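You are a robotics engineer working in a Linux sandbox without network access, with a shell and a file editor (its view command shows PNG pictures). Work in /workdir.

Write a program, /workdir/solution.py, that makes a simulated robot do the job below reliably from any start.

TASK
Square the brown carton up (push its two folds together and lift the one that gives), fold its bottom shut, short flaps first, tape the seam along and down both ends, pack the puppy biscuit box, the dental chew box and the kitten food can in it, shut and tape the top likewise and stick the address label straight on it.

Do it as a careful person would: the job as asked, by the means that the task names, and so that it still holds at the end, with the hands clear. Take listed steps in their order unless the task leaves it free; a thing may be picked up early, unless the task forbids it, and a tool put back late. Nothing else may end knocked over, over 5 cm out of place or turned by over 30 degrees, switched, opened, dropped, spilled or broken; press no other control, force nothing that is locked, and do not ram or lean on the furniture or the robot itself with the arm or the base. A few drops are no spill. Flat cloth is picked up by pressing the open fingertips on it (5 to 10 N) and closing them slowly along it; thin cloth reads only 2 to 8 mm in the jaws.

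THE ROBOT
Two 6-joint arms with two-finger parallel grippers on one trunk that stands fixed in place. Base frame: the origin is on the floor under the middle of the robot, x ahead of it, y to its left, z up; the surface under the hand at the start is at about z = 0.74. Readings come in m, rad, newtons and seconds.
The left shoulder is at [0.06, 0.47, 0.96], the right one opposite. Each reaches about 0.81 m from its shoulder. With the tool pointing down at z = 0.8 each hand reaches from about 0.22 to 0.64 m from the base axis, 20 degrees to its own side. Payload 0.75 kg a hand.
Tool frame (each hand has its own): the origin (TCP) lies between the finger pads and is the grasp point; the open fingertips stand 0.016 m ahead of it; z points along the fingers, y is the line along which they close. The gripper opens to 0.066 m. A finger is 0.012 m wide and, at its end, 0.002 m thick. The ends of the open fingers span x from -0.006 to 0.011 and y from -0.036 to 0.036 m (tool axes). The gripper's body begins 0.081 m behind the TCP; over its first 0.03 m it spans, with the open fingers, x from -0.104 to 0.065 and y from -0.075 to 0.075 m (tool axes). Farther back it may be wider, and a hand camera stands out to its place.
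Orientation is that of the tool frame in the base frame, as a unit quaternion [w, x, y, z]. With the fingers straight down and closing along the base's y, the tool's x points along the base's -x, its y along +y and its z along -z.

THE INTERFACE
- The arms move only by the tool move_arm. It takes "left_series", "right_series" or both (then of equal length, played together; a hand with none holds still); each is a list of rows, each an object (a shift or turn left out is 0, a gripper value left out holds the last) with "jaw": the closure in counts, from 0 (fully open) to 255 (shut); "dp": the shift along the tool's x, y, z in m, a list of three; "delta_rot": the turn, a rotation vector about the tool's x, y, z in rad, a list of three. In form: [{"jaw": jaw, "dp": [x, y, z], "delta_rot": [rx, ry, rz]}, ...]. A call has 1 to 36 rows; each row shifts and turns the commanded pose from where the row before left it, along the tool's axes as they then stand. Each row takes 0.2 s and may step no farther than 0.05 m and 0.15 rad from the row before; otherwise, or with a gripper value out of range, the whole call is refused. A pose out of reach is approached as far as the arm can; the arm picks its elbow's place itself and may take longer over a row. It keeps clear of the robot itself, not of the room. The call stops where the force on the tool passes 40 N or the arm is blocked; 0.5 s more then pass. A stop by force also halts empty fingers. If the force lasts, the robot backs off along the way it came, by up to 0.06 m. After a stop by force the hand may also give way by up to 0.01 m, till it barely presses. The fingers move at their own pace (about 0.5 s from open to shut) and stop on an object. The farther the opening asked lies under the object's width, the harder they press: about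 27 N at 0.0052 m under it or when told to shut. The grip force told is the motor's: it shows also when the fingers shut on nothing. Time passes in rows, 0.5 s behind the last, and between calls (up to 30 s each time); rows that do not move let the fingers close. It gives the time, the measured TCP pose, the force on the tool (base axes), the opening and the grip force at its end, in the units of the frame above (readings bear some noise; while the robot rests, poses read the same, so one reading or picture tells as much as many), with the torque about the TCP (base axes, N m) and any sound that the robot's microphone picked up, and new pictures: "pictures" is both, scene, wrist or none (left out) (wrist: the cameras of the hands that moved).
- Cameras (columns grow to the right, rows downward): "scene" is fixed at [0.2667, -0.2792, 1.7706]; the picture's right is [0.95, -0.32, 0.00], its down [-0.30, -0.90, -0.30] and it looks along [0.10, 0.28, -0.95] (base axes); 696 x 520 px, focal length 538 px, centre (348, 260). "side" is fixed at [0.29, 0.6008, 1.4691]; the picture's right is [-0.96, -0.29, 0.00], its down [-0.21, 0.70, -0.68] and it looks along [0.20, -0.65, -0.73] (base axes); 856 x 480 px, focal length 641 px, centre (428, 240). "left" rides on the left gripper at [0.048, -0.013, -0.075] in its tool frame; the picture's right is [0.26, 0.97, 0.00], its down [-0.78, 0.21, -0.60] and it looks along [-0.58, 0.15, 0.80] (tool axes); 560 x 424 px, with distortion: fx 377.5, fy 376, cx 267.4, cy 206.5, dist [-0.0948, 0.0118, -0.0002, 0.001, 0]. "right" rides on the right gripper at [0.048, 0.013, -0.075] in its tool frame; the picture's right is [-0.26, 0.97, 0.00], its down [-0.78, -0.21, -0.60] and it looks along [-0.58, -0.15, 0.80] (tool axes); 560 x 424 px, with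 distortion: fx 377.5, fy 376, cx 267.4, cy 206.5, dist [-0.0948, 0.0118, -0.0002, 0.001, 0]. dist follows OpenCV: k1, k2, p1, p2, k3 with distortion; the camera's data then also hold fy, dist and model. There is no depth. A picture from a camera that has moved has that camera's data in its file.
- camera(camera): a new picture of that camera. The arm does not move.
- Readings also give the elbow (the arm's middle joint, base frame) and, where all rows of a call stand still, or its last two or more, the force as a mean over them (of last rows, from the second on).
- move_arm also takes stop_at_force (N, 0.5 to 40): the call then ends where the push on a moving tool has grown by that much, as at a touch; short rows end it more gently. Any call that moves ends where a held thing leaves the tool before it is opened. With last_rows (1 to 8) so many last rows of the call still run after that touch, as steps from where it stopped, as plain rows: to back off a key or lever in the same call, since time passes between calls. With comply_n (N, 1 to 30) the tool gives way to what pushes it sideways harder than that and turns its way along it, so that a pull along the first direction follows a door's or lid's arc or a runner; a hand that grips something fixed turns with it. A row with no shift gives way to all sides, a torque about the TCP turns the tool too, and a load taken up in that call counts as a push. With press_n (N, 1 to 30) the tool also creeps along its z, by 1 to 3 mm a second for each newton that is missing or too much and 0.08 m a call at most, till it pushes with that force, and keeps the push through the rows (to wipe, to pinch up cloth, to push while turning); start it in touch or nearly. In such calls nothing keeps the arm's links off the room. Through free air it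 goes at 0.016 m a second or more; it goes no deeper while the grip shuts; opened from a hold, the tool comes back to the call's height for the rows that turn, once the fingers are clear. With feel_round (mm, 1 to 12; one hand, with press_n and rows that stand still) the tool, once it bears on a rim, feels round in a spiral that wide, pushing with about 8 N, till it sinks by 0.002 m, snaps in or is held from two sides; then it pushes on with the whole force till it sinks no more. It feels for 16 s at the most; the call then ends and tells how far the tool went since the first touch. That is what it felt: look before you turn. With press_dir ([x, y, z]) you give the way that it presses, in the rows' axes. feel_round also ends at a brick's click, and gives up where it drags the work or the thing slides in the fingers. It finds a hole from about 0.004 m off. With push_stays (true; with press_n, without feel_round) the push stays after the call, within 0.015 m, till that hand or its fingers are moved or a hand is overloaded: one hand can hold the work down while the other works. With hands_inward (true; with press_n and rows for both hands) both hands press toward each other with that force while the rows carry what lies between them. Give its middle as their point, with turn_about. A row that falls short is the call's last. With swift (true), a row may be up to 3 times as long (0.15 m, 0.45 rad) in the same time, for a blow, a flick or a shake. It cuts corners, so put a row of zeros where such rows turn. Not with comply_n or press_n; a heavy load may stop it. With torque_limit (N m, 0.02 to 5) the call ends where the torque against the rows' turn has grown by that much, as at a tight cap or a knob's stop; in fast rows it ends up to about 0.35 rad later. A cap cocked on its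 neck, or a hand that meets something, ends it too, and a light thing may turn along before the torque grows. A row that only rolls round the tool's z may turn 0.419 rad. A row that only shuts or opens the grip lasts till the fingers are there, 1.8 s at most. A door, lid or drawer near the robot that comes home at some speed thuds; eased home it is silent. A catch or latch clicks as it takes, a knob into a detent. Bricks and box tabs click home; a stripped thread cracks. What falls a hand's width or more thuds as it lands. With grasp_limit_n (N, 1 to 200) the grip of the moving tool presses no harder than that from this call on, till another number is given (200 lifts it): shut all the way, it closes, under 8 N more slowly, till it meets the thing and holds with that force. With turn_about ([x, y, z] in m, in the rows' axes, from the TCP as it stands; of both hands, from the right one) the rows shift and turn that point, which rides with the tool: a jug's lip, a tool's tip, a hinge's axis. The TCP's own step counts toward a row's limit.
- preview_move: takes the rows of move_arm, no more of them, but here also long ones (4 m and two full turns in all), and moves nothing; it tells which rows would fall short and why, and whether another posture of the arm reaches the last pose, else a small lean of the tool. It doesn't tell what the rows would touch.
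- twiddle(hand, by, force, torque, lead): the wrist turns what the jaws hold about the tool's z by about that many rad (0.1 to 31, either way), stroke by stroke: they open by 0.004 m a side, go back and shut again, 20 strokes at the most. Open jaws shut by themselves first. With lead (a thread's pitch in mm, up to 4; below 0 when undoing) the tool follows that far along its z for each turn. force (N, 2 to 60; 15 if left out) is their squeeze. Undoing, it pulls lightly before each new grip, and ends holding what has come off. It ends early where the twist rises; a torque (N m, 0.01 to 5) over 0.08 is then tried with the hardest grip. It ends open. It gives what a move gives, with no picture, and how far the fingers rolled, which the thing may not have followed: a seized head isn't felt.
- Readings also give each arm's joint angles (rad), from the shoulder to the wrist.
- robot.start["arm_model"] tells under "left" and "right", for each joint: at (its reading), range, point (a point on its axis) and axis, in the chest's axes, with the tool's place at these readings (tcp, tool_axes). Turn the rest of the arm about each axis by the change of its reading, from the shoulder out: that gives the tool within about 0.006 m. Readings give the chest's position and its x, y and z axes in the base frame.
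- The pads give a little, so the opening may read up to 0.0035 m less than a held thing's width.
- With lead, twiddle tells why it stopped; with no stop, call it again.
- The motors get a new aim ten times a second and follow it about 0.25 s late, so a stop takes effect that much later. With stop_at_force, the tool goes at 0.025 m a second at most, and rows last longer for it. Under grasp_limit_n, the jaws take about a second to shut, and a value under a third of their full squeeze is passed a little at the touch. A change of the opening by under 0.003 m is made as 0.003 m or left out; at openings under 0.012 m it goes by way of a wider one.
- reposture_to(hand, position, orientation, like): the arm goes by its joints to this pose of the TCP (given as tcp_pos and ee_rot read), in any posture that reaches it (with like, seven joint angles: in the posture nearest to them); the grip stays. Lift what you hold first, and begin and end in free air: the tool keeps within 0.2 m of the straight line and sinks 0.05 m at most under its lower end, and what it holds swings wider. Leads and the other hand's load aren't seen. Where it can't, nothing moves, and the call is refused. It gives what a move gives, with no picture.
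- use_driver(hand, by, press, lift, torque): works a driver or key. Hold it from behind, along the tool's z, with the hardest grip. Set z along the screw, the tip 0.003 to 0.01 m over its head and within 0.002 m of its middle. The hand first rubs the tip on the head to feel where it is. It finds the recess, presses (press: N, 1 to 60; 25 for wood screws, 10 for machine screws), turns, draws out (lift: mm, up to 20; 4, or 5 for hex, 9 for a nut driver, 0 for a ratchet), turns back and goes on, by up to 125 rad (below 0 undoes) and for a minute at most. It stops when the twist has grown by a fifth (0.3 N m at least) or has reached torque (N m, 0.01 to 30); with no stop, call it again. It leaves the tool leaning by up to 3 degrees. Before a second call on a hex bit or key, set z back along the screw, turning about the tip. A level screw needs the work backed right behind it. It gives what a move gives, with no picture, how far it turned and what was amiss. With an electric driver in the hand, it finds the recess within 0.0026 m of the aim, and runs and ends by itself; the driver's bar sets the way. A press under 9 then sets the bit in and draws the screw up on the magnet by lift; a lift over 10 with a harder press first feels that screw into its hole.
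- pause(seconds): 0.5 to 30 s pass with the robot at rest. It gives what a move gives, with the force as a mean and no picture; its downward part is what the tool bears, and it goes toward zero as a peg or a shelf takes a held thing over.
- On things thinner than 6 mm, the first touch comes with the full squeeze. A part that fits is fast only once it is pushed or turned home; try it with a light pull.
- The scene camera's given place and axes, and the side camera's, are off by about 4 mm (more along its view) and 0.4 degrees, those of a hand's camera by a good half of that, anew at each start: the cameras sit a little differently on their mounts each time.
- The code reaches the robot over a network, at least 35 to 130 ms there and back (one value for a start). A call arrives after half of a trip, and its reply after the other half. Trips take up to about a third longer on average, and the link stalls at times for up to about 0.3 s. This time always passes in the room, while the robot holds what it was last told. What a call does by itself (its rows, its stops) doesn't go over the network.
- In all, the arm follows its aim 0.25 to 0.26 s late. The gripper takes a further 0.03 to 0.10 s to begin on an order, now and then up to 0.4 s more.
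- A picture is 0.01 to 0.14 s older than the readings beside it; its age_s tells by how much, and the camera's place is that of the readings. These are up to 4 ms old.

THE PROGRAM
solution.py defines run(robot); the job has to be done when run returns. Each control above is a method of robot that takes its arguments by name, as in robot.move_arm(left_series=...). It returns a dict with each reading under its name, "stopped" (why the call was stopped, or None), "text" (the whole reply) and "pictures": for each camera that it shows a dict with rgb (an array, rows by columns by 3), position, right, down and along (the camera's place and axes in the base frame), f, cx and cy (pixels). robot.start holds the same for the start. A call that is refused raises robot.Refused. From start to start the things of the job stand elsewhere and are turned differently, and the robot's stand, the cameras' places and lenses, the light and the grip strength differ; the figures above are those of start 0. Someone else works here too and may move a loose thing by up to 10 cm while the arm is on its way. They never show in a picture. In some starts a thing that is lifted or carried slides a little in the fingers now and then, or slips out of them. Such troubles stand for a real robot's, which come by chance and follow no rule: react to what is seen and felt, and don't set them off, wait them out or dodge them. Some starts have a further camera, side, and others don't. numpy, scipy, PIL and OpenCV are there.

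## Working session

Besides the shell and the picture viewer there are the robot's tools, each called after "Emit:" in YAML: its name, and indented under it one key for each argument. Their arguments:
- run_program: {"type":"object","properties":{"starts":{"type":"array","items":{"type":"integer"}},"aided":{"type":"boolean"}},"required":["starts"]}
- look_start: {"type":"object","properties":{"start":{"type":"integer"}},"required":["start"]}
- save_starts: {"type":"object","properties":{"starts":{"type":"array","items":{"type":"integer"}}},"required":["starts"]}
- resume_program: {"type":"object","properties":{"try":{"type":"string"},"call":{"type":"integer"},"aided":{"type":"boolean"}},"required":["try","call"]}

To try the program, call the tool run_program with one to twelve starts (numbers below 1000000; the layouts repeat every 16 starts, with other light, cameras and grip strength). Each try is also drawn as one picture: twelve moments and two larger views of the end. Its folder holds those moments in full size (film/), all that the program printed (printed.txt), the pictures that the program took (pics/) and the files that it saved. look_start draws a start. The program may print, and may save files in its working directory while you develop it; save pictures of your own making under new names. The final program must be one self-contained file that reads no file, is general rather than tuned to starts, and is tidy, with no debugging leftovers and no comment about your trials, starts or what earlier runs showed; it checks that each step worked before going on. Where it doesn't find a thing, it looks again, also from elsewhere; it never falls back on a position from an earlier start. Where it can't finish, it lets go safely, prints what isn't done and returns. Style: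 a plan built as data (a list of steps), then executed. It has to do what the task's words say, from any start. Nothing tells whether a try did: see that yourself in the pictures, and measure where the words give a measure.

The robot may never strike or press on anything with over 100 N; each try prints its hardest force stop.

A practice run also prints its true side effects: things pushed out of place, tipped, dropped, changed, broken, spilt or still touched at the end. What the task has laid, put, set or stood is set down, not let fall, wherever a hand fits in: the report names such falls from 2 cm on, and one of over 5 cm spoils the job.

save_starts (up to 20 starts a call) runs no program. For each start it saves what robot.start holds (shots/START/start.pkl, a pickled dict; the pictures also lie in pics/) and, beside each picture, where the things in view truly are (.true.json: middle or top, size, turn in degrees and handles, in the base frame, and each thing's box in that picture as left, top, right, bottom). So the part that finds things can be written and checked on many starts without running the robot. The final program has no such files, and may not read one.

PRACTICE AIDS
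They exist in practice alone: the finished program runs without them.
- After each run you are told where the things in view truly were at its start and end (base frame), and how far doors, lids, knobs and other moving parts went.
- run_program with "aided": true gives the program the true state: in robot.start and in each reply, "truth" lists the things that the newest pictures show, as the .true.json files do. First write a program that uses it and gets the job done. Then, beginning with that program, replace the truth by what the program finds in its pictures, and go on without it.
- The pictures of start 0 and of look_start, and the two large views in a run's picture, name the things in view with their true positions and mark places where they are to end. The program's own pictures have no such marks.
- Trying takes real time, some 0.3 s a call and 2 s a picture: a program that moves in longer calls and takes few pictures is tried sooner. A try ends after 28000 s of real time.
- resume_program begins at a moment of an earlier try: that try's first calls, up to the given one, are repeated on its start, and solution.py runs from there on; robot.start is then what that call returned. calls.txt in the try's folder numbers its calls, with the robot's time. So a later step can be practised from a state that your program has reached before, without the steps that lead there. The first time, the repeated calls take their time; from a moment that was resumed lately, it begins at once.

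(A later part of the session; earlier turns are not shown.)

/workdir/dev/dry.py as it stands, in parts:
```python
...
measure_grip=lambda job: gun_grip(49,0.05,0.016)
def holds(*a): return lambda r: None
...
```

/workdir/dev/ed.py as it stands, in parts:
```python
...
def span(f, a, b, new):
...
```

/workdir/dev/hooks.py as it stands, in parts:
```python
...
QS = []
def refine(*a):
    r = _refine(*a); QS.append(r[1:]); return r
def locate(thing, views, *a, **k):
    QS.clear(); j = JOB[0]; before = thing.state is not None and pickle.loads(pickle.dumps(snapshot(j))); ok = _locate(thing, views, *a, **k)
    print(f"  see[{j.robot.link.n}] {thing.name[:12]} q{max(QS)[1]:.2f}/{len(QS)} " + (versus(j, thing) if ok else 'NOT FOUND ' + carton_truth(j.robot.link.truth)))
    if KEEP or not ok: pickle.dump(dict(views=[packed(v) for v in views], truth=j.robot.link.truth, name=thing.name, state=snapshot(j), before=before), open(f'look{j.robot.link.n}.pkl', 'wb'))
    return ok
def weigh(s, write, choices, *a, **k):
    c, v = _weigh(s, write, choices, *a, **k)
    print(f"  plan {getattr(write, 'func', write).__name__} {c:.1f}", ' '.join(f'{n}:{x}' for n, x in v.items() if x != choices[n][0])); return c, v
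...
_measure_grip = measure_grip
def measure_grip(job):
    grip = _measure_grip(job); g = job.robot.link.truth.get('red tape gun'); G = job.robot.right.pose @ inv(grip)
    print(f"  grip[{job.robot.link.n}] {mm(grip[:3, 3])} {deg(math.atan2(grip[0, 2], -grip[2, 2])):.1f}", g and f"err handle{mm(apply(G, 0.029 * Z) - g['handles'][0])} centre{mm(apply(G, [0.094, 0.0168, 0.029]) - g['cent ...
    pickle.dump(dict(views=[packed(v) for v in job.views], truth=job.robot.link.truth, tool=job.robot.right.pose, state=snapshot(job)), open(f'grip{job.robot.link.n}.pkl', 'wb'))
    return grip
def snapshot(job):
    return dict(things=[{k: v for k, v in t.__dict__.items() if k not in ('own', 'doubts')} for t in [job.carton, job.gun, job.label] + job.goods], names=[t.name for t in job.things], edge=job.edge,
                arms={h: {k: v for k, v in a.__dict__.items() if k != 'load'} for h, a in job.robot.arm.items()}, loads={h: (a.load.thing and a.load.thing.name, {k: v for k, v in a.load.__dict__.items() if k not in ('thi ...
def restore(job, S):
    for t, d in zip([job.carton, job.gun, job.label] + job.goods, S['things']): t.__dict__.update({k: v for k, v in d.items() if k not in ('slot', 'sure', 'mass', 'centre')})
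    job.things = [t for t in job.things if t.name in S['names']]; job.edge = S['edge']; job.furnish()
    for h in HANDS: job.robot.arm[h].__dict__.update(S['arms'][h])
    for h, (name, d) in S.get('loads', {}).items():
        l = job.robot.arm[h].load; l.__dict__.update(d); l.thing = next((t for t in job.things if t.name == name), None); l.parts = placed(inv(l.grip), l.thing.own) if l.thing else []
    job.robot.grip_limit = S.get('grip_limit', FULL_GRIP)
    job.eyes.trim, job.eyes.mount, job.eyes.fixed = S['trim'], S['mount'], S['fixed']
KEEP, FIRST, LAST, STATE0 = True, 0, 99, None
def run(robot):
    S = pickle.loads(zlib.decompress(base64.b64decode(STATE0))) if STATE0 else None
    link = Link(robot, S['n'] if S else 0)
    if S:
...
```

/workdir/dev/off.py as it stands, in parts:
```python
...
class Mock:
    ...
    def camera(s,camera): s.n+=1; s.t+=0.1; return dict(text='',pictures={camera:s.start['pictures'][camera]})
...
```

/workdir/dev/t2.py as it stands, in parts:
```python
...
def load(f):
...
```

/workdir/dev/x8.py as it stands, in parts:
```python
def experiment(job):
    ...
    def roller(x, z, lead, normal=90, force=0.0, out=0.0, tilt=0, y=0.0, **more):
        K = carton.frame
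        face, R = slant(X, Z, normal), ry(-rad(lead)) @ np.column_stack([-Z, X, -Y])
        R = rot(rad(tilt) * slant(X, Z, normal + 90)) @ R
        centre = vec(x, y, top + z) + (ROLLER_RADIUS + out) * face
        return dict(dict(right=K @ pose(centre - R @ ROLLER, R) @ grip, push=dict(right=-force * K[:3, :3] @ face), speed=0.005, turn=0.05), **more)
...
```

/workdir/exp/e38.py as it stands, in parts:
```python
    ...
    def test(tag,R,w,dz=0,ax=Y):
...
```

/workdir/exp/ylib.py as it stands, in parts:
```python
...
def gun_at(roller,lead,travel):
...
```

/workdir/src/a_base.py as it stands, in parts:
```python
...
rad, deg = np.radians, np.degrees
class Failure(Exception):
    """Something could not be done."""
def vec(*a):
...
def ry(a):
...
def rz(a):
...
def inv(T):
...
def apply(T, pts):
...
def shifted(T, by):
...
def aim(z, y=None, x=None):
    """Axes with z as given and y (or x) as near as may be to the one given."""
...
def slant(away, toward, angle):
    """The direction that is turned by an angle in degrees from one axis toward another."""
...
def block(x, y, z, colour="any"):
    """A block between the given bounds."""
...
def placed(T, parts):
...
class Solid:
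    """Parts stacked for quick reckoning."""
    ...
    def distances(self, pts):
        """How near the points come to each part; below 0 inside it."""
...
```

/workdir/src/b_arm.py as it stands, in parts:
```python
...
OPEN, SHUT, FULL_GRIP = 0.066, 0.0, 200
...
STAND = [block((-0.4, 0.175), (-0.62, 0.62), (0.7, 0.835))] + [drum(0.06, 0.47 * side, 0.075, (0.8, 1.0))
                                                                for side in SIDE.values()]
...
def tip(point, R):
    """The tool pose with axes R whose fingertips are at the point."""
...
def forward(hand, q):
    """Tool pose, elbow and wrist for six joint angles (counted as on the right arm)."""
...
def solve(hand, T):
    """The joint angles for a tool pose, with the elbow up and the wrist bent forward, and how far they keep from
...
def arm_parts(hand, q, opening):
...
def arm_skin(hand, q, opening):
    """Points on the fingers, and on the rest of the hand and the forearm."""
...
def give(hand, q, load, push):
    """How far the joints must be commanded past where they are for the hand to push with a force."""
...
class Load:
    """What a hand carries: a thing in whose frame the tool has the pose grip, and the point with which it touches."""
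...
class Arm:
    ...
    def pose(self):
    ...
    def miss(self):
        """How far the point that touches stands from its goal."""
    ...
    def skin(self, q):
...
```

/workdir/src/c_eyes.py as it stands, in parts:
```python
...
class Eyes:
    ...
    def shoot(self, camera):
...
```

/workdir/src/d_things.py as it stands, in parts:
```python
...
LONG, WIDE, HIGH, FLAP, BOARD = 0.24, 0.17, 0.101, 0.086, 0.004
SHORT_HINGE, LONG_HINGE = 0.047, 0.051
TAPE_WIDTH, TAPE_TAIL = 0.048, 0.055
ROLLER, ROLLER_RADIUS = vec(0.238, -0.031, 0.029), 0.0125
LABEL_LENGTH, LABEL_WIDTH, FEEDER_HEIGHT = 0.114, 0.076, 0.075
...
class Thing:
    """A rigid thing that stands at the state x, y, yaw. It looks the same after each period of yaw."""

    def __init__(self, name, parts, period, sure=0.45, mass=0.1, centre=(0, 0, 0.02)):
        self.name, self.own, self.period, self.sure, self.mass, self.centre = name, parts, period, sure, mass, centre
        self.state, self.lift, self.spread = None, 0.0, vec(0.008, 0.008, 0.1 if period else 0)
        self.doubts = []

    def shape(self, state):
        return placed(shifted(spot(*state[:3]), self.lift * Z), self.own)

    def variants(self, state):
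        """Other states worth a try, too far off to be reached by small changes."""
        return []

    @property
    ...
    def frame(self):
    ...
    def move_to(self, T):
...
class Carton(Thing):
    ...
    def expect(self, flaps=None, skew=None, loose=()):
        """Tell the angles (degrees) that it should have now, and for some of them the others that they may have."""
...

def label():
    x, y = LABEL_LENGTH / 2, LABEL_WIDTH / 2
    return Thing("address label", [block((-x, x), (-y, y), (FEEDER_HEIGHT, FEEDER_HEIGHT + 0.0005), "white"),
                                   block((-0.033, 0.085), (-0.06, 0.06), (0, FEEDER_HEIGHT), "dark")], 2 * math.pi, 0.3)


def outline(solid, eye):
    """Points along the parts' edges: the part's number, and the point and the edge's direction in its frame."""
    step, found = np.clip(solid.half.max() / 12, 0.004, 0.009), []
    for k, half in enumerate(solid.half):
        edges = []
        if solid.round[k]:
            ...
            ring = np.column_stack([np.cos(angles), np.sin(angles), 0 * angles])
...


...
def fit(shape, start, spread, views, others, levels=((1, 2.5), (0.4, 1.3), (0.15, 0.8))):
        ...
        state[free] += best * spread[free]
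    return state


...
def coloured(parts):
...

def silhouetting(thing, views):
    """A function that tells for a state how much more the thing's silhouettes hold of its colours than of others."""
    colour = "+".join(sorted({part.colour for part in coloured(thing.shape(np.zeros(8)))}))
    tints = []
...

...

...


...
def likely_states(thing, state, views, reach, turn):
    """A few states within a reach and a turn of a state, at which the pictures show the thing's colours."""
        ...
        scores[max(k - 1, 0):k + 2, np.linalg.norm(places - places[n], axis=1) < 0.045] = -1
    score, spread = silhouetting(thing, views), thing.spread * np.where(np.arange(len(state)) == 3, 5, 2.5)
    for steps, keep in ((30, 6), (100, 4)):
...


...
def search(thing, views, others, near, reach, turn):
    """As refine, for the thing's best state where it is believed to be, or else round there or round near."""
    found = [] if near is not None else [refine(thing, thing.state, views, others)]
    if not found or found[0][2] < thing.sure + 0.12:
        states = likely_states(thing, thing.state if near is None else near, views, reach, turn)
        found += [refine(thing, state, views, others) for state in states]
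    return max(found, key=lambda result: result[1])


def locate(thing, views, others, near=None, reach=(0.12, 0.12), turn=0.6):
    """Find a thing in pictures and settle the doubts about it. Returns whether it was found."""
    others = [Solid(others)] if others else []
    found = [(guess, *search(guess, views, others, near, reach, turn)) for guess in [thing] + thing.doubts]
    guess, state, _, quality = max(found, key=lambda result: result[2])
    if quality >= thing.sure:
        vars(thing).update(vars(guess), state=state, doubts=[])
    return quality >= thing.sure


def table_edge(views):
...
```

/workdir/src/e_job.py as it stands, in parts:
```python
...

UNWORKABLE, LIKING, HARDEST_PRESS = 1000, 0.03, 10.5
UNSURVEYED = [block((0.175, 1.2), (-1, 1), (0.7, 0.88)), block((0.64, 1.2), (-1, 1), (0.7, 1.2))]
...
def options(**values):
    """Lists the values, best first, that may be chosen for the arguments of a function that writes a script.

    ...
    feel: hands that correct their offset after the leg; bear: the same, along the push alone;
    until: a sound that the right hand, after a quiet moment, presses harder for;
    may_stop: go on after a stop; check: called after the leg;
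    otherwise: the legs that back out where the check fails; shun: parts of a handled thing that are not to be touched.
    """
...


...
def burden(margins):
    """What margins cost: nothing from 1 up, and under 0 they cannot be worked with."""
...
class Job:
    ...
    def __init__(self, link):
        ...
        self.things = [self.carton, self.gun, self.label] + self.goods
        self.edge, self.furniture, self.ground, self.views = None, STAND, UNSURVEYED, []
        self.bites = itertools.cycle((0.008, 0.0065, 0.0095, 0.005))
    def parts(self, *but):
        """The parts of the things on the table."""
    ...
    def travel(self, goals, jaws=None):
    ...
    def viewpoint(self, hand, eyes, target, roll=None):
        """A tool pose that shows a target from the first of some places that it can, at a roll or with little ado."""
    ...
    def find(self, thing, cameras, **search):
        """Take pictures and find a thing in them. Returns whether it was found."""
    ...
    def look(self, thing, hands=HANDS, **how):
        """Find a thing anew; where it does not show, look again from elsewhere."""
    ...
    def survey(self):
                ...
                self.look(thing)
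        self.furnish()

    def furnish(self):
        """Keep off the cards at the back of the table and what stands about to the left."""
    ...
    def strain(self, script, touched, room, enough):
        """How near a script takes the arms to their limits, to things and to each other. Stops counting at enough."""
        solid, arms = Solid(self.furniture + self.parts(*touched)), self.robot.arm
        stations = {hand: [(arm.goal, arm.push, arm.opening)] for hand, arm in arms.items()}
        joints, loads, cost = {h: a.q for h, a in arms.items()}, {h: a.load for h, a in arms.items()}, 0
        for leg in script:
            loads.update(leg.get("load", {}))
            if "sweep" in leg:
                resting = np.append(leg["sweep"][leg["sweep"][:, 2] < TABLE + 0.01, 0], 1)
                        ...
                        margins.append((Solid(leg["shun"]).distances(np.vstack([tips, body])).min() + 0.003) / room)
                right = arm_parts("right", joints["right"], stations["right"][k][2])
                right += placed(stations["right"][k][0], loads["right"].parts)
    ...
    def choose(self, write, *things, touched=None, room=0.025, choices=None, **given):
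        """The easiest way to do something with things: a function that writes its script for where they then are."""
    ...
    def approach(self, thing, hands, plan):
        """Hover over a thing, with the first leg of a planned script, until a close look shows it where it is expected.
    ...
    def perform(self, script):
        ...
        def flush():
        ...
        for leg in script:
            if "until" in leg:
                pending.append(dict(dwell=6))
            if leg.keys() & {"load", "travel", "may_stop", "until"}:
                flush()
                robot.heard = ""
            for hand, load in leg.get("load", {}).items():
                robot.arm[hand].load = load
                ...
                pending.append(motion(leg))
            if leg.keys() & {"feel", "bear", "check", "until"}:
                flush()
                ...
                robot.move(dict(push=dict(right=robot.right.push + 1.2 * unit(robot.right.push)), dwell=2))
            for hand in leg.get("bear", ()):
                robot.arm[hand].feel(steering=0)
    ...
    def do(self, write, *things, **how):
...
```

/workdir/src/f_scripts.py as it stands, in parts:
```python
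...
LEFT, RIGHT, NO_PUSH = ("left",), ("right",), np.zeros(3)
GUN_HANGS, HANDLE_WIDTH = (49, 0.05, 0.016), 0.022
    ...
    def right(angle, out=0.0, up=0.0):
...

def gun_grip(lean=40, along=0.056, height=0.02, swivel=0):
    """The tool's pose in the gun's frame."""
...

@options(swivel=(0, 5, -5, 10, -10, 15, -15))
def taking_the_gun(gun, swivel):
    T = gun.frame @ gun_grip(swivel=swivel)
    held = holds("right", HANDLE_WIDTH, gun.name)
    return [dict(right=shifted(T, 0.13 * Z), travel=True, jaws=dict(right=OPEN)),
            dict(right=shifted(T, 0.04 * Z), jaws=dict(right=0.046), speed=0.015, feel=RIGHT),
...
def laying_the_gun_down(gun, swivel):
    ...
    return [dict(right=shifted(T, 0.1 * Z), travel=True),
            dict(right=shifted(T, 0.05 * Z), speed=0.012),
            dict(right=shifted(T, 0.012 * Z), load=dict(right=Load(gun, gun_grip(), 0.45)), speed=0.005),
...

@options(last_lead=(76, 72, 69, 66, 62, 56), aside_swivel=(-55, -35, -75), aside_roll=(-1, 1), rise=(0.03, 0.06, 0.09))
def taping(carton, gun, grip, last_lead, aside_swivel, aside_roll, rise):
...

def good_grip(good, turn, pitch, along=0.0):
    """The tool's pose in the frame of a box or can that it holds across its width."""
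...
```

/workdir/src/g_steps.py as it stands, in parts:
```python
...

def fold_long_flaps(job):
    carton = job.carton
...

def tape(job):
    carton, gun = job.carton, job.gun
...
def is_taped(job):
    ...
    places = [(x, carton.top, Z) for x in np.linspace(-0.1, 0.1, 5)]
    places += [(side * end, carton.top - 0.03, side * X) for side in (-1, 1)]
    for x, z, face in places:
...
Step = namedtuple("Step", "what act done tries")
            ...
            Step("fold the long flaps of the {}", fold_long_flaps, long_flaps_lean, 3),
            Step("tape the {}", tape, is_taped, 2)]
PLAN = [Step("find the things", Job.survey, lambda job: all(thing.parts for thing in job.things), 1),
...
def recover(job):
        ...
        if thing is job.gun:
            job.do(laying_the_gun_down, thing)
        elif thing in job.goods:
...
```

```bash
cd /workdir; cat > /tmp/e1.py <<'E_'
import sys; sys.path.insert(0,'dev'); from ed import *
# ---- perform: remedies instead of until
sub(E,'UNWORKABLE, LIKING, HARDEST_PRESS = 1000, 0.03, 10.5','UNWORKABLE, LIKING = 1000, 0.03')
sub(E,'''    until: a sound that the right hand, after a quiet moment, presses harder for;
    may_stop: go on after a stop; check: called after the leg;
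''','''    listen: forget what was heard before; unless: a test, and scripts that are tried in turn while it fails;
    may_stop: go on after a stop; check: called after the leg;
''')
sub(E,'''            if "until" in leg:
                pending.append(dict(dwell=6))
            if leg.keys() & {"load", "travel", "may_stop", "until"}:
                flush()
                robot.heard = ""
''','''            if leg.keys() & {"load", "travel", "may_stop", "listen"}:
                flush()
            if "listen" in leg:
                robot.heard = ""
''')
span(E,'''            if leg.keys() & {"feel", "bear", "check", "until"}:''','''            for hand in leg.get("bear", ()):''','''            if leg.keys() & {"feel", "bear", "check", "unless"}:
                flush()
            test, *remedies = leg.get("unless", [None])
            while remedies and not test(robot):
                self.perform(remedies.pop(0))
''')
# ---- clearances
sub(E,'''        solid, arms = Solid(self.furniture + self.parts(*touched)), self.robot.arm
''','''        halos = [part for thing in self.things if thing not in touched for part in placed(thing.frame, thing.halo)]
        solid, arms, pushes = Solid(self.furniture + halos + self.parts(*touched)), self.robot.arm, {}
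''')
span(E,'''        for leg in script:
            loads.update''','''            if "sweep" in leg:''','''        pushes.update({hand: arm.push for hand, arm in arms.items()})

        def led(hand):
            return joints[hand] + (give(hand, joints[hand], loads[hand], pushes[hand]) if pushes[hand].any() else 0)

        for leg in script:
            loads.update(leg.get("load", {}))
            pushes.update(leg.get("push", {}))
''')
span(E,'''                right = arm_parts("right", joints["right"]''','''    def weigh(''','''                right = arm_parts("right", led("right"), stations["right"][k][2])
                left = np.vstack(arm_skin("left", led("left"), stations["left"][k][2]))
                margins.append((Solid(right).distances(left).min() - 0.005) / 0.03)
                if loads["right"].parts:
                    carried = Solid(placed(stations["right"][k][0], loads["right"].parts))
                    left = np.vstack(arm_skin("left", joints["left"], stations["left"][k][2]))
                    margins.append((carried.distances(left).min() + 0.005) / 0.025)
                cost += burden(margins)
                if cost >= enough:
                    return cost
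            for hand in leg.get("push", ()):
                cost += burden([(Solid(STAND).distances(arm_skin(hand, led(hand), OPEN)[1]).min() - 0.012) / 0.012,
                                solve(hand, forward(hand, led(hand))[0])[1] / 0.1])
        return cost

''')
sub(E,'''solid, arms, pushes = Solid(self.furniture + halos + self.parts(*touched)), self.robot.arm, {}''','''solid, arms = Solid(self.furniture + halos + self.parts(*touched)), self.robot.arm''')
sub(E,'''        pushes.update({hand: arm.push for hand, arm in arms.items()})
''','''        pushes = {hand: arm.push for hand, arm in arms.items()}
''')
sub(D,'''        self.doubts = []

    def shape''','''        self.doubts = []

    def shape''')
sub(D,'''    """A rigid thing that stands at the state x, y, yaw. It looks the same after each period of yaw."""

    def __init__(self, name, parts, period, sure=0.45, mass=0.1, centre=(0, 0, 0.02)):
''','''    """A rigid thing that stands at the state x, y, yaw. It looks the same after each period of yaw.

    Its halo is room round its thin parts that the hands keep out of.
    """

    def __init__(self, name, parts, period, sure=0.45, mass=0.1, centre=(0, 0, 0.02), halo=()):
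''')
sub(D,'''        self.doubts = []

    def shape''','''        self.doubts, self.halo = [], halo

    def shape''')
span(D,'''def label():''','''def outline(''','''def label():
    x, y, z = LABEL_LENGTH / 2, LABEL_WIDTH / 2, FEEDER_HEIGHT
    return Thing("address label", [block((-x, x), (-y, y), (z, z + 0.0005), "white"),
                                   block((-0.033, 0.085), (-0.06, 0.06), (0, z), "dark")], 2 * math.pi, 0.3,
                 halo=[block((-x - 0.009, x), (-y - 0.009, y + 0.009), (z - 0.013, z + 0.013)),
                       block((-0.04, 0.092), (-0.067, 0.067), (0, z + 0.007))])


''')
sub(D,'TAPE_WIDTH, TAPE_TAIL = 0.048, 0.055','TAPE_TAIL = 0.045')
# ---- search
span(D,'''    found = [] if near is not None else''','''def locate(''','''    found = [] if near is not None else [refine(thing, thing.state, views, others)]
    if found and found[0][2] >= thing.sure + 0.12:
        return found[0]

    def credible(state, _, quality):
        """Another place has to show the thing clearly better, and very well where something else is believed to be."""
        if found and found[0][2] >= thing.sure and np.linalg.norm((state - found[0][0])[:2]) > 0.05:
            return quality > max(found[0][2] + 0.15, 0.65)
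        return quality > 0.7 or all(other.distances(skin(thing.shape(state), 0.02)).min() > -0.01 for other in others)

    rivals = [refine(thing, state, views, others)
              for state in likely_states(thing, thing.state if near is None else near, views, reach, turn)]
    return max(found + [rival for rival in rivals if credible(*rival)] or [(None, -math.inf, 0)],
               key=lambda result: result[1])


''')
# ---- the gun
span(F,'''def gun_grip(''','''@options(swivel=(0, 5, -5, 10, -10, 15, -15))
def taking_the_gun''','''def gun_grip(lean=40, along=0.056, height=0.02, swivel=0, across=0.0):
    """The tool's pose in the gun's frame."""
    return pose([along, across, height], rz(rad(swivel)) @ aim(slant(-Z, X, lean), x=X))


''')
span(F,'''@options(swivel=(0, 5, -5, 10, -10, 15, -15))
def laying_the_gun_down''','''            dict(right=shifted(T, 0.05 * Z), speed=0.012),''','''@options(swivel=(0, 5, -5, 10, -10, 15, -15))
def laying_the_gun_down(gun, place, along, swivel):
    T = place @ gun_grip(along=along, swivel=swivel)
    return [dict(right=shifted(T, 0.11 * Z), travel=True),
''')
span(F,'''@options(last_lead=''','''def good_grip(''','''def gun_at(carton, grip, x, z, lead, normal=90, force=0.0, out=0.0, twist=0, **more):
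    """A leg in which the gun's roller touches the point x, z of the carton's top from the direction normal.

    The handle is ahead of the roller by the lead angle.
    """
    K, face, R = carton.frame, slant(X, Z, normal), rz(rad(twist)) @ ry(-rad(lead)) @ np.column_stack([-Z, X, -Y])
    centre = vec(x, 0, carton.top - 0.001 + z) + (ROLLER_RADIUS + out) * face
    return dict(dict(right=K @ pose(centre - R @ ROLLER, R) @ grip, push=dict(right=-force * K[:3, :3] @ face),
                     speed=0.005, turn=0.05), **more)


@options(x=(0.11, 0.14, 0.08, 0.05, 0.02), z=(0.08, 0.065), lead=(5, 15, -5))
def showing_the_gun(carton, gun, x, z, lead):
    return [gun_at(carton, gun_grip(*GUN_HANGS), x, z, lead, travel=True,
                   check=holds("right", HANDLE_WIDTH, gun.name))]


@options(last_lead=(76, 72, 69, 66, 62, 56), aside_swivel=(-55, -35, -75), aside_roll=(-1, 1), rise=(0.03, 0.06, 0.09),
         change=(-0.015, 0.0, 0.015, 0.03))
def taping(carton, gun, grip, last_lead, aside_swivel, aside_roll, rise, change):
    """Roll the gun up the far wall, along the seam and down the near wall, and draw it off till the tape parts.

    It steps over the corners, where it would jump if it pressed. The left hand holds the flaps, and moves aside when
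    the roller has come to the point change.
    """
    K, end, roller = carton.frame, LONG / 2 + BOARD, functools.partial(gun_at, carton, grip)
    held, leads = holds("right", HANDLE_WIDTH, gun.name), np.linspace(min(last_lead + 7, 78), last_lead, 3)

    def aside(up, out=0.0):
        R = aim(rz(rad(aside_swivel)) @ X - Z, x=aside_roll * Z)
        return K @ tip([-0.03 - out, 0.066 + out, carton.top + 0.005 + up], R)

    def far_wall(twist, force):
        return [roller(end, -TAPE_TAIL, -8, 0, out=0.012, twist=twist, speed=0.01, feel=RIGHT),
                *[roller(end, z, -8, 0, force, twist=twist) for z in (-TAPE_TAIL, -0.028, -0.01)]]

    def near_wall(z, force):
        return [roller(-end, z, leads[0], 180, out=0.012, feel=RIGHT, dwell=6),
                roller(-end, z, leads[0], 180, force, listen=True, dwell=1)]

    def unrolls(robot):
        return "rip" in robot.heard

    def sticks(robot):
        if not unrolls(robot):
            raise Failure("the tape does not stick to the carton")

    return [roller(end, 0.02, 0, 0, out=0.04, travel=True, load=dict(right=Load(gun, grip, touch=ROLLER)), check=held),
            dict(listen=True), *far_wall(0, 5.5),
            dict(unless=(unrolls, far_wall(-4, 6.5), far_wall(4, 6.5), far_wall(0, 9)), check=sticks),
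            roller(end, -0.008, -8, 0, out=0.008), roller(end, 0, 4, 45, out=0.012),
            roller(end - 0.016, 0, 16, out=0.01, feel=RIGHT),
            roller(end - 0.016, 0, 18, 90, 8, dwell=2),
            *[roller(x, 0, 22, 90, 8, feel=RIGHT, check=held) for x in np.linspace(0.085, change, 4)],
            dict(left=K[:3, :3] @ vec(-0.02, 0, 0.025), push=dict(left=NO_PUSH), speed=0.008),
            dict(left=aside(0.07, 0.04), travel=True, jaws=dict(left=SHUT)),
            dict(left=aside(0.025)),
            dict(left=aside(0), push=dict(left=-8 * Z), speed=0.008),
            dict(bear=LEFT), dict(push=dict(left=-18 * Z)),
            roller(-0.055, 0, 24, 90, 8, feel=RIGHT), roller(-0.095, 0, 30, 90, 8, feel=RIGHT, check=held),
            roller(-end + 0.012, 0, 33, 90, 7), roller(-end - 0.006, 0, 36, 90, 4),
            roller(-end, 0, 48, 160, 1, out=0.012), *near_wall(-0.014, 7.5),
            dict(unless=(lambda robot: unrolls(robot) and robot.right.miss[2] < 0.01,
                         near_wall(-0.02, 9), near_wall(-0.025, 10.5))),
            roller(-end, -0.028, leads[1], 180, 8), roller(-end, -0.042, leads[2], 180, 8),
            roller(-end, -0.042, last_lead, 180, out=0.012),
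            roller(-end, rise / 2 - 0.055, 30, 180, out=0.05, turn=0.08),
            roller(-end, rise - 0.055, 20, 180, out=0.11, dwell=2),
            dict(left=0.06 * Z, right=0.06 * Z, push=dict(left=NO_PUSH), speed=0.012)]


''')
span(G,'''def measure_grip(job):''','''def fold_long_flaps''','''def measure_grip(job):
    """How the gun, which slips round and along as it is lifted, sits in the right hand: see gun_grip."""
    tool, own, views = job.robot.right.pose, job.gun.own, []
    held, middle = Thing(job.gun.name, own, 0), apply(tool @ inv(gun_grip(*GUN_HANGS)), [0.15, 0, 0.029])
    held.shape, held.spread = lambda state: placed(tool @ inv(gun_grip(*state)), own), vec(3, 0.006, 0.003, 1, 0.002)
    for bearing in (180, 140):
        eyes = [middle + far * rz(job.carton.state[2] + rad(bearing + aside)) @ slant(X, Z, up)
                for far in (0.3, 0.26, 0.36) for aside in (0, -12, 12, -24) for up in (20, 32, 8)]
        job.travel(dict(left=job.viewpoint("left", eyes, middle)), dict(left=OPEN))
        views.append(job.eyes.shoot("left"))
    job.views, others = views, [Solid(job.parts())]
    guesses = [vec(lean, along, 0.017, 0, 0) for lean in range(34, 70, 4) for along in np.arange(-0.01, 0.07, 0.01)]
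    guesses.sort(key=silhouetting(held, views, guesses[0]), reverse=True)
    state, _, quality = max((refine(held, guess, views, others) for guess in guesses[:5]), key=lambda found: found[1])
    if quality < 0.3:
        raise Failure("the tape gun does not hang in the hand as it should")
    return state


''')
sub(D,'''def silhouetting(thing, views):''','''def silhouetting(thing, views, some_state):''')
sub(D,'coloured(thing.shape(np.zeros(8)))','coloured(thing.shape(some_state))')
sub(D,'silhouetting(thing, views), thing.spread','silhouetting(thing, views, state), thing.spread')
span(G,'''def tape(job):''','''    K = carton.frame
    job.travel({hand: job.viewpoint''','''def put_the_gun_back(job):
    gun = job.gun
    job.do(laying_the_gun_down, gun, place=job.gun_place, along=min(job.robot.right.load.grip[0, 3], 0.056))
    gun.move_to(job.gun_place)
    if not job.find(gun, RIGHT):
        job.look(gun, RIGHT)


def tape(job):
    carton, gun, left_at = job.carton, job.gun, job.gun.frame
    write = job.approach(gun, RIGHT, lambda: job.choose(taking_the_gun, gun))
    job.gun_place = gun.frame @ inv(left_at) @ job.gun_place
    job.perform(write()[1:])
    job.do(showing_the_gun, carton, gun)
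    job.robot.right.load = Load(gun, grip := gun_grip(*measure_grip(job)))
    job.do(holding_shut, carton)
    carton.expect(flaps=(90, 90, 90, 90), skew=90)
    job.find(carton, job.eyes.fixed)
    job.do(taping, carton, gun, grip=grip)
    put_the_gun_back(job)
''')
sub(G,'''            job.do(laying_the_gun_down, thing)''','''            put_the_gun_back(job)''')
sub(E,'''        self.furnish()

    def furnish''','''        self.gun_place = self.gun.frame
        self.furnish()

    def furnish''')
sub(E,'''        self.edge, self.furniture, self.ground, self.views = None, STAND, UNSURVEYED, []''','''        self.edge, self.gun_place, self.furniture, self.ground, self.views = None, None, STAND, UNSURVEYED, []''')
sub(G,'Step("tape the {}", tape, is_taped, 2)','Step("tape the {}", tape, is_taped, 3)')
sub(G,'places += [(side * end, carton.top - 0.03, side * X)','places += [(side * end, carton.top - 0.025, side * X)')
# hooks
sub(H,"grip = _measure_grip(job); g =","state = _measure_grip(job); grip = gun_grip(*state); job.robot.link.camera(camera='scene'); g =")
sub(H,'''{deg(math.atan2(grip[0, 2], -grip[2, 2])):.1f}"''','''{state[0]:.1f} sw{state[3]:.1f} q{max(QS[-5:])[1]:.2f}"''')
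sub(H,"    return grip\n","    return state\n")
sub(H,"edge=job.edge,","edge=job.edge, gun_place=job.gun_place,")
sub(H,"job.edge = S['edge'];","job.edge = S['edge']; job.gun_place = S.get('gun_place', job.gun.frame);")
sub(H,"('slot', 'sure', 'mass', 'centre')","('slot', 'sure', 'mass', 'centre', 'halo')")
E_
python3 /tmp/e1.py; grep -n "TAPE_WIDTH\|until" src/*.py; cat dev/dry.py | cut -c1-260
```

```text
src/e_job.py:220:        """Hover over a thing, with the first leg of a planned script, until a close look shows it where it is expected.
src/g_steps.py:242:    """Do a step until it shows as done. Returns whether it does."""
"""dry.py layouts... : run the plan on the kinematic mock, with the finder stubbed"""
exec(open('/workdir/dev/off.py').read())
sys.path.insert(0,'/workdir/dev'); from lay import truth
import os
def setup(n):
    m=Mock(n); job=Job(m); T=truth(n); c=T['brown carton']
    job.carton.state=vec(*c['centre'][:2],rad(c['yaw']+180),rad(178),0,0,0,0)
    for g in job.goods: t=T[g.name]; g.state=vec(*t['centre'][:2],rad(t['yaw']))
    t=T['address label']; job.label.state=vec(*t['centre'][:2],rad(t['yaw']+90))
    f=f'/tmp/gun{n}.pkl'
    if not os.path.exists(f):
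        V=[View(k,d) for k,d in m.start['pictures'].items()]; job.gun.sure=0.2
        locate(job.gun,V,[],vec(0.38,-0.45,0),(0.17,0.22),0.8); pickle.dump(job.gun.state,open(f,'wb'))
    job.gun.state=pickle.load(open(f,'rb'))
    job.edge=0.225 if n in (2,3,6,10,12) else 0.275; job.furnish()
    for h in HANDS: job.robot.anchor(h)
    return m,job
Job.find=lambda s,*a,**k: True
Eyes.shoot=lambda s,c: None
measure_grip=lambda job: gun_grip(49,0.05,0.016)
def holds(*a): return lambda r: None
def arrived(*a): return lambda r: None
_p=Job.perform
Job.perform=lambda s,script: _p(s,[{k:v for k,v in l.items() if k not in('check','feel')} for l in script])
_rd=Mock.reading
def rd(s): r=_rd(s); r['text']='rip snap'; return r
Mock.reading=rd
_w=Job.weigh; OUT=[]
def w(s,write,choices,*a,**k):
    t=time.time(); c,v=_w(s,write,choices,*a,**k); name=getattr(write,'func',write).__name__
    OUT.append(f"{name[:14]}={c:.1f}"+(f"({time.time()-t:.0f}s)" if time.time()-t>3 else '')+('['+' '.join(f'{n[:9]}:{x}' for n,x in v.items() if x!=choices[n][0])+']' if VERB or c>3 else '')+('\n        '+explain(s,write(**v),*a)+'\n       ' if c>LIM else '')
Job.weigh=w
def explain(job,script,touched,room=0.025,top=6,lim=0.5):
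    "labelled worst margins of a script"
    named=[('furn',p) for p in job.furniture]+[(t.name[:7],p) for t in job.things if t not in touched and all(t is not a.load.thing for a in job.robot.arm.values()) for p in t.parts]
    solid=Solid([p for _,p in named]); arms=job.robot.arm; L={}
    def note(i,what,m,raw): 
        if m<L.get((i,what),(9,))[0]: L[(i,what)]=(m,raw)
    def near(P): d=solid.distances(P); return named[d.argmin()][0],d.min()
    stations={h:[(a.goal,a.push,a.opening)] for h,a in arms.items()}; joints={h:a.q for h,a in arms.items()}; loads={h:a.load for h,a in arms.items()}
    for i,leg in enumerate(script):
        loads.update(leg.get('load',{}))
        if 'sweep' in leg:
            n,d=near(leg['sweep']); note(i,'sweep-'+n,(d+0.003)/room,d); rest=np.percentile(np.append(leg['sweep'][leg['sweep'][:,2]<TABLE+0.01,0],1),15)-job.edge; note(i,'edge',(rest+0.01)/0.03,rest)
        hands=[h for h in HANDS if h in leg]; stations={h:w[-1:] for h,w in stations.items()}; coarse=99 if 'travel' in leg else 1
        lay_out(stations,**{**motion(leg),'push':None,'dwell':0,'speed':0.05*coarse,'turn':0.3*coarse})
        for k in range(1,len(stations['left']) if hands else 0):
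            for h in hands:
                T,_,o=stations[h][k]; last=joints[h]; joints[h],slack=solve(h,T); q=joints[h]; tips,body=arm_skin(h,q,o)
                m=np.concatenate([q-LIMITS[:,0],LIMITS[:,1]-q]); note(i,h[0]+('-reach' if slack<m.min()-1e-6 else f'-q{m.argmin()%6}'),slack/0.25,slack)
                note(i,h[0]+'-jump',(1.6*coarse-np.abs(q-last).max())/0.8,0)
                n,d=near(np.vstack([tips,apply(T,loads[h].skin)])); note(i,h[0]+'-tips-'+n,(d+0.008)/room,d)
                n,d=near(body); note(i,h[0]+'-body-'+n,(d+0.003)/room,d); d=body[:,2].min()-TABLE; note(i,h[0]+'-table',(d+0.003)/room,d)
            right=arm_parts('right',joints['right'],stations['right'][k][2])+placed(stations['right'][k][0],loads['right'].parts)
            d=Solid(right).distances(np.vstack(arm_skin('left',joints['left'],stations['left'][k][2]))).min(); note(i,'arms',(d+0.005)/0.025,d)
    G={}
    for (i,w),(m,raw) in L.items():
        if m<lim: G.setdefault(w,[]).append((m,raw,i))
    return '; '.join(f"{w} {min(v)[1]:.3f}@{min(v)[2]}({min(x[2] for x in v)}-{max(x[2] for x in v)})" for w,v in sorted(G.items(),key=lambda kv:min(kv[1]))[:top])+f' /{len(script)}'
VERB='-v' in sys.argv; LIM=3
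if __name__=='__main__':
  for n in [int(a) for a in sys.argv[1:] if a[0]!='-'] or range(16):
    m,job=setup(n); print('==',n,'gun',job.gun.state); t0=time.time()
    for st in PLAN[1:1+int(os.environ.get('N',99))]:
        OUT.clear()
        try:
            st.act(job)
            if st is PLAN[1]: job.carton.state[3]=rad(155); st.act(job)
        except Failure as e: print('  FAIL',st.what,e,' '.join(OUT)); break
        o=[x for x in OUT if VERB or float(x.split('=')[1].split('(')[0].split('[')[0])>3]
        if o or VERB: print(f'  {st.what[:22]:22s} t={m.t:.0f}',' '.join(o))
    print('  end t',round(m.t),'calls',m.n,'cpu',round(time.time()-t0))
```

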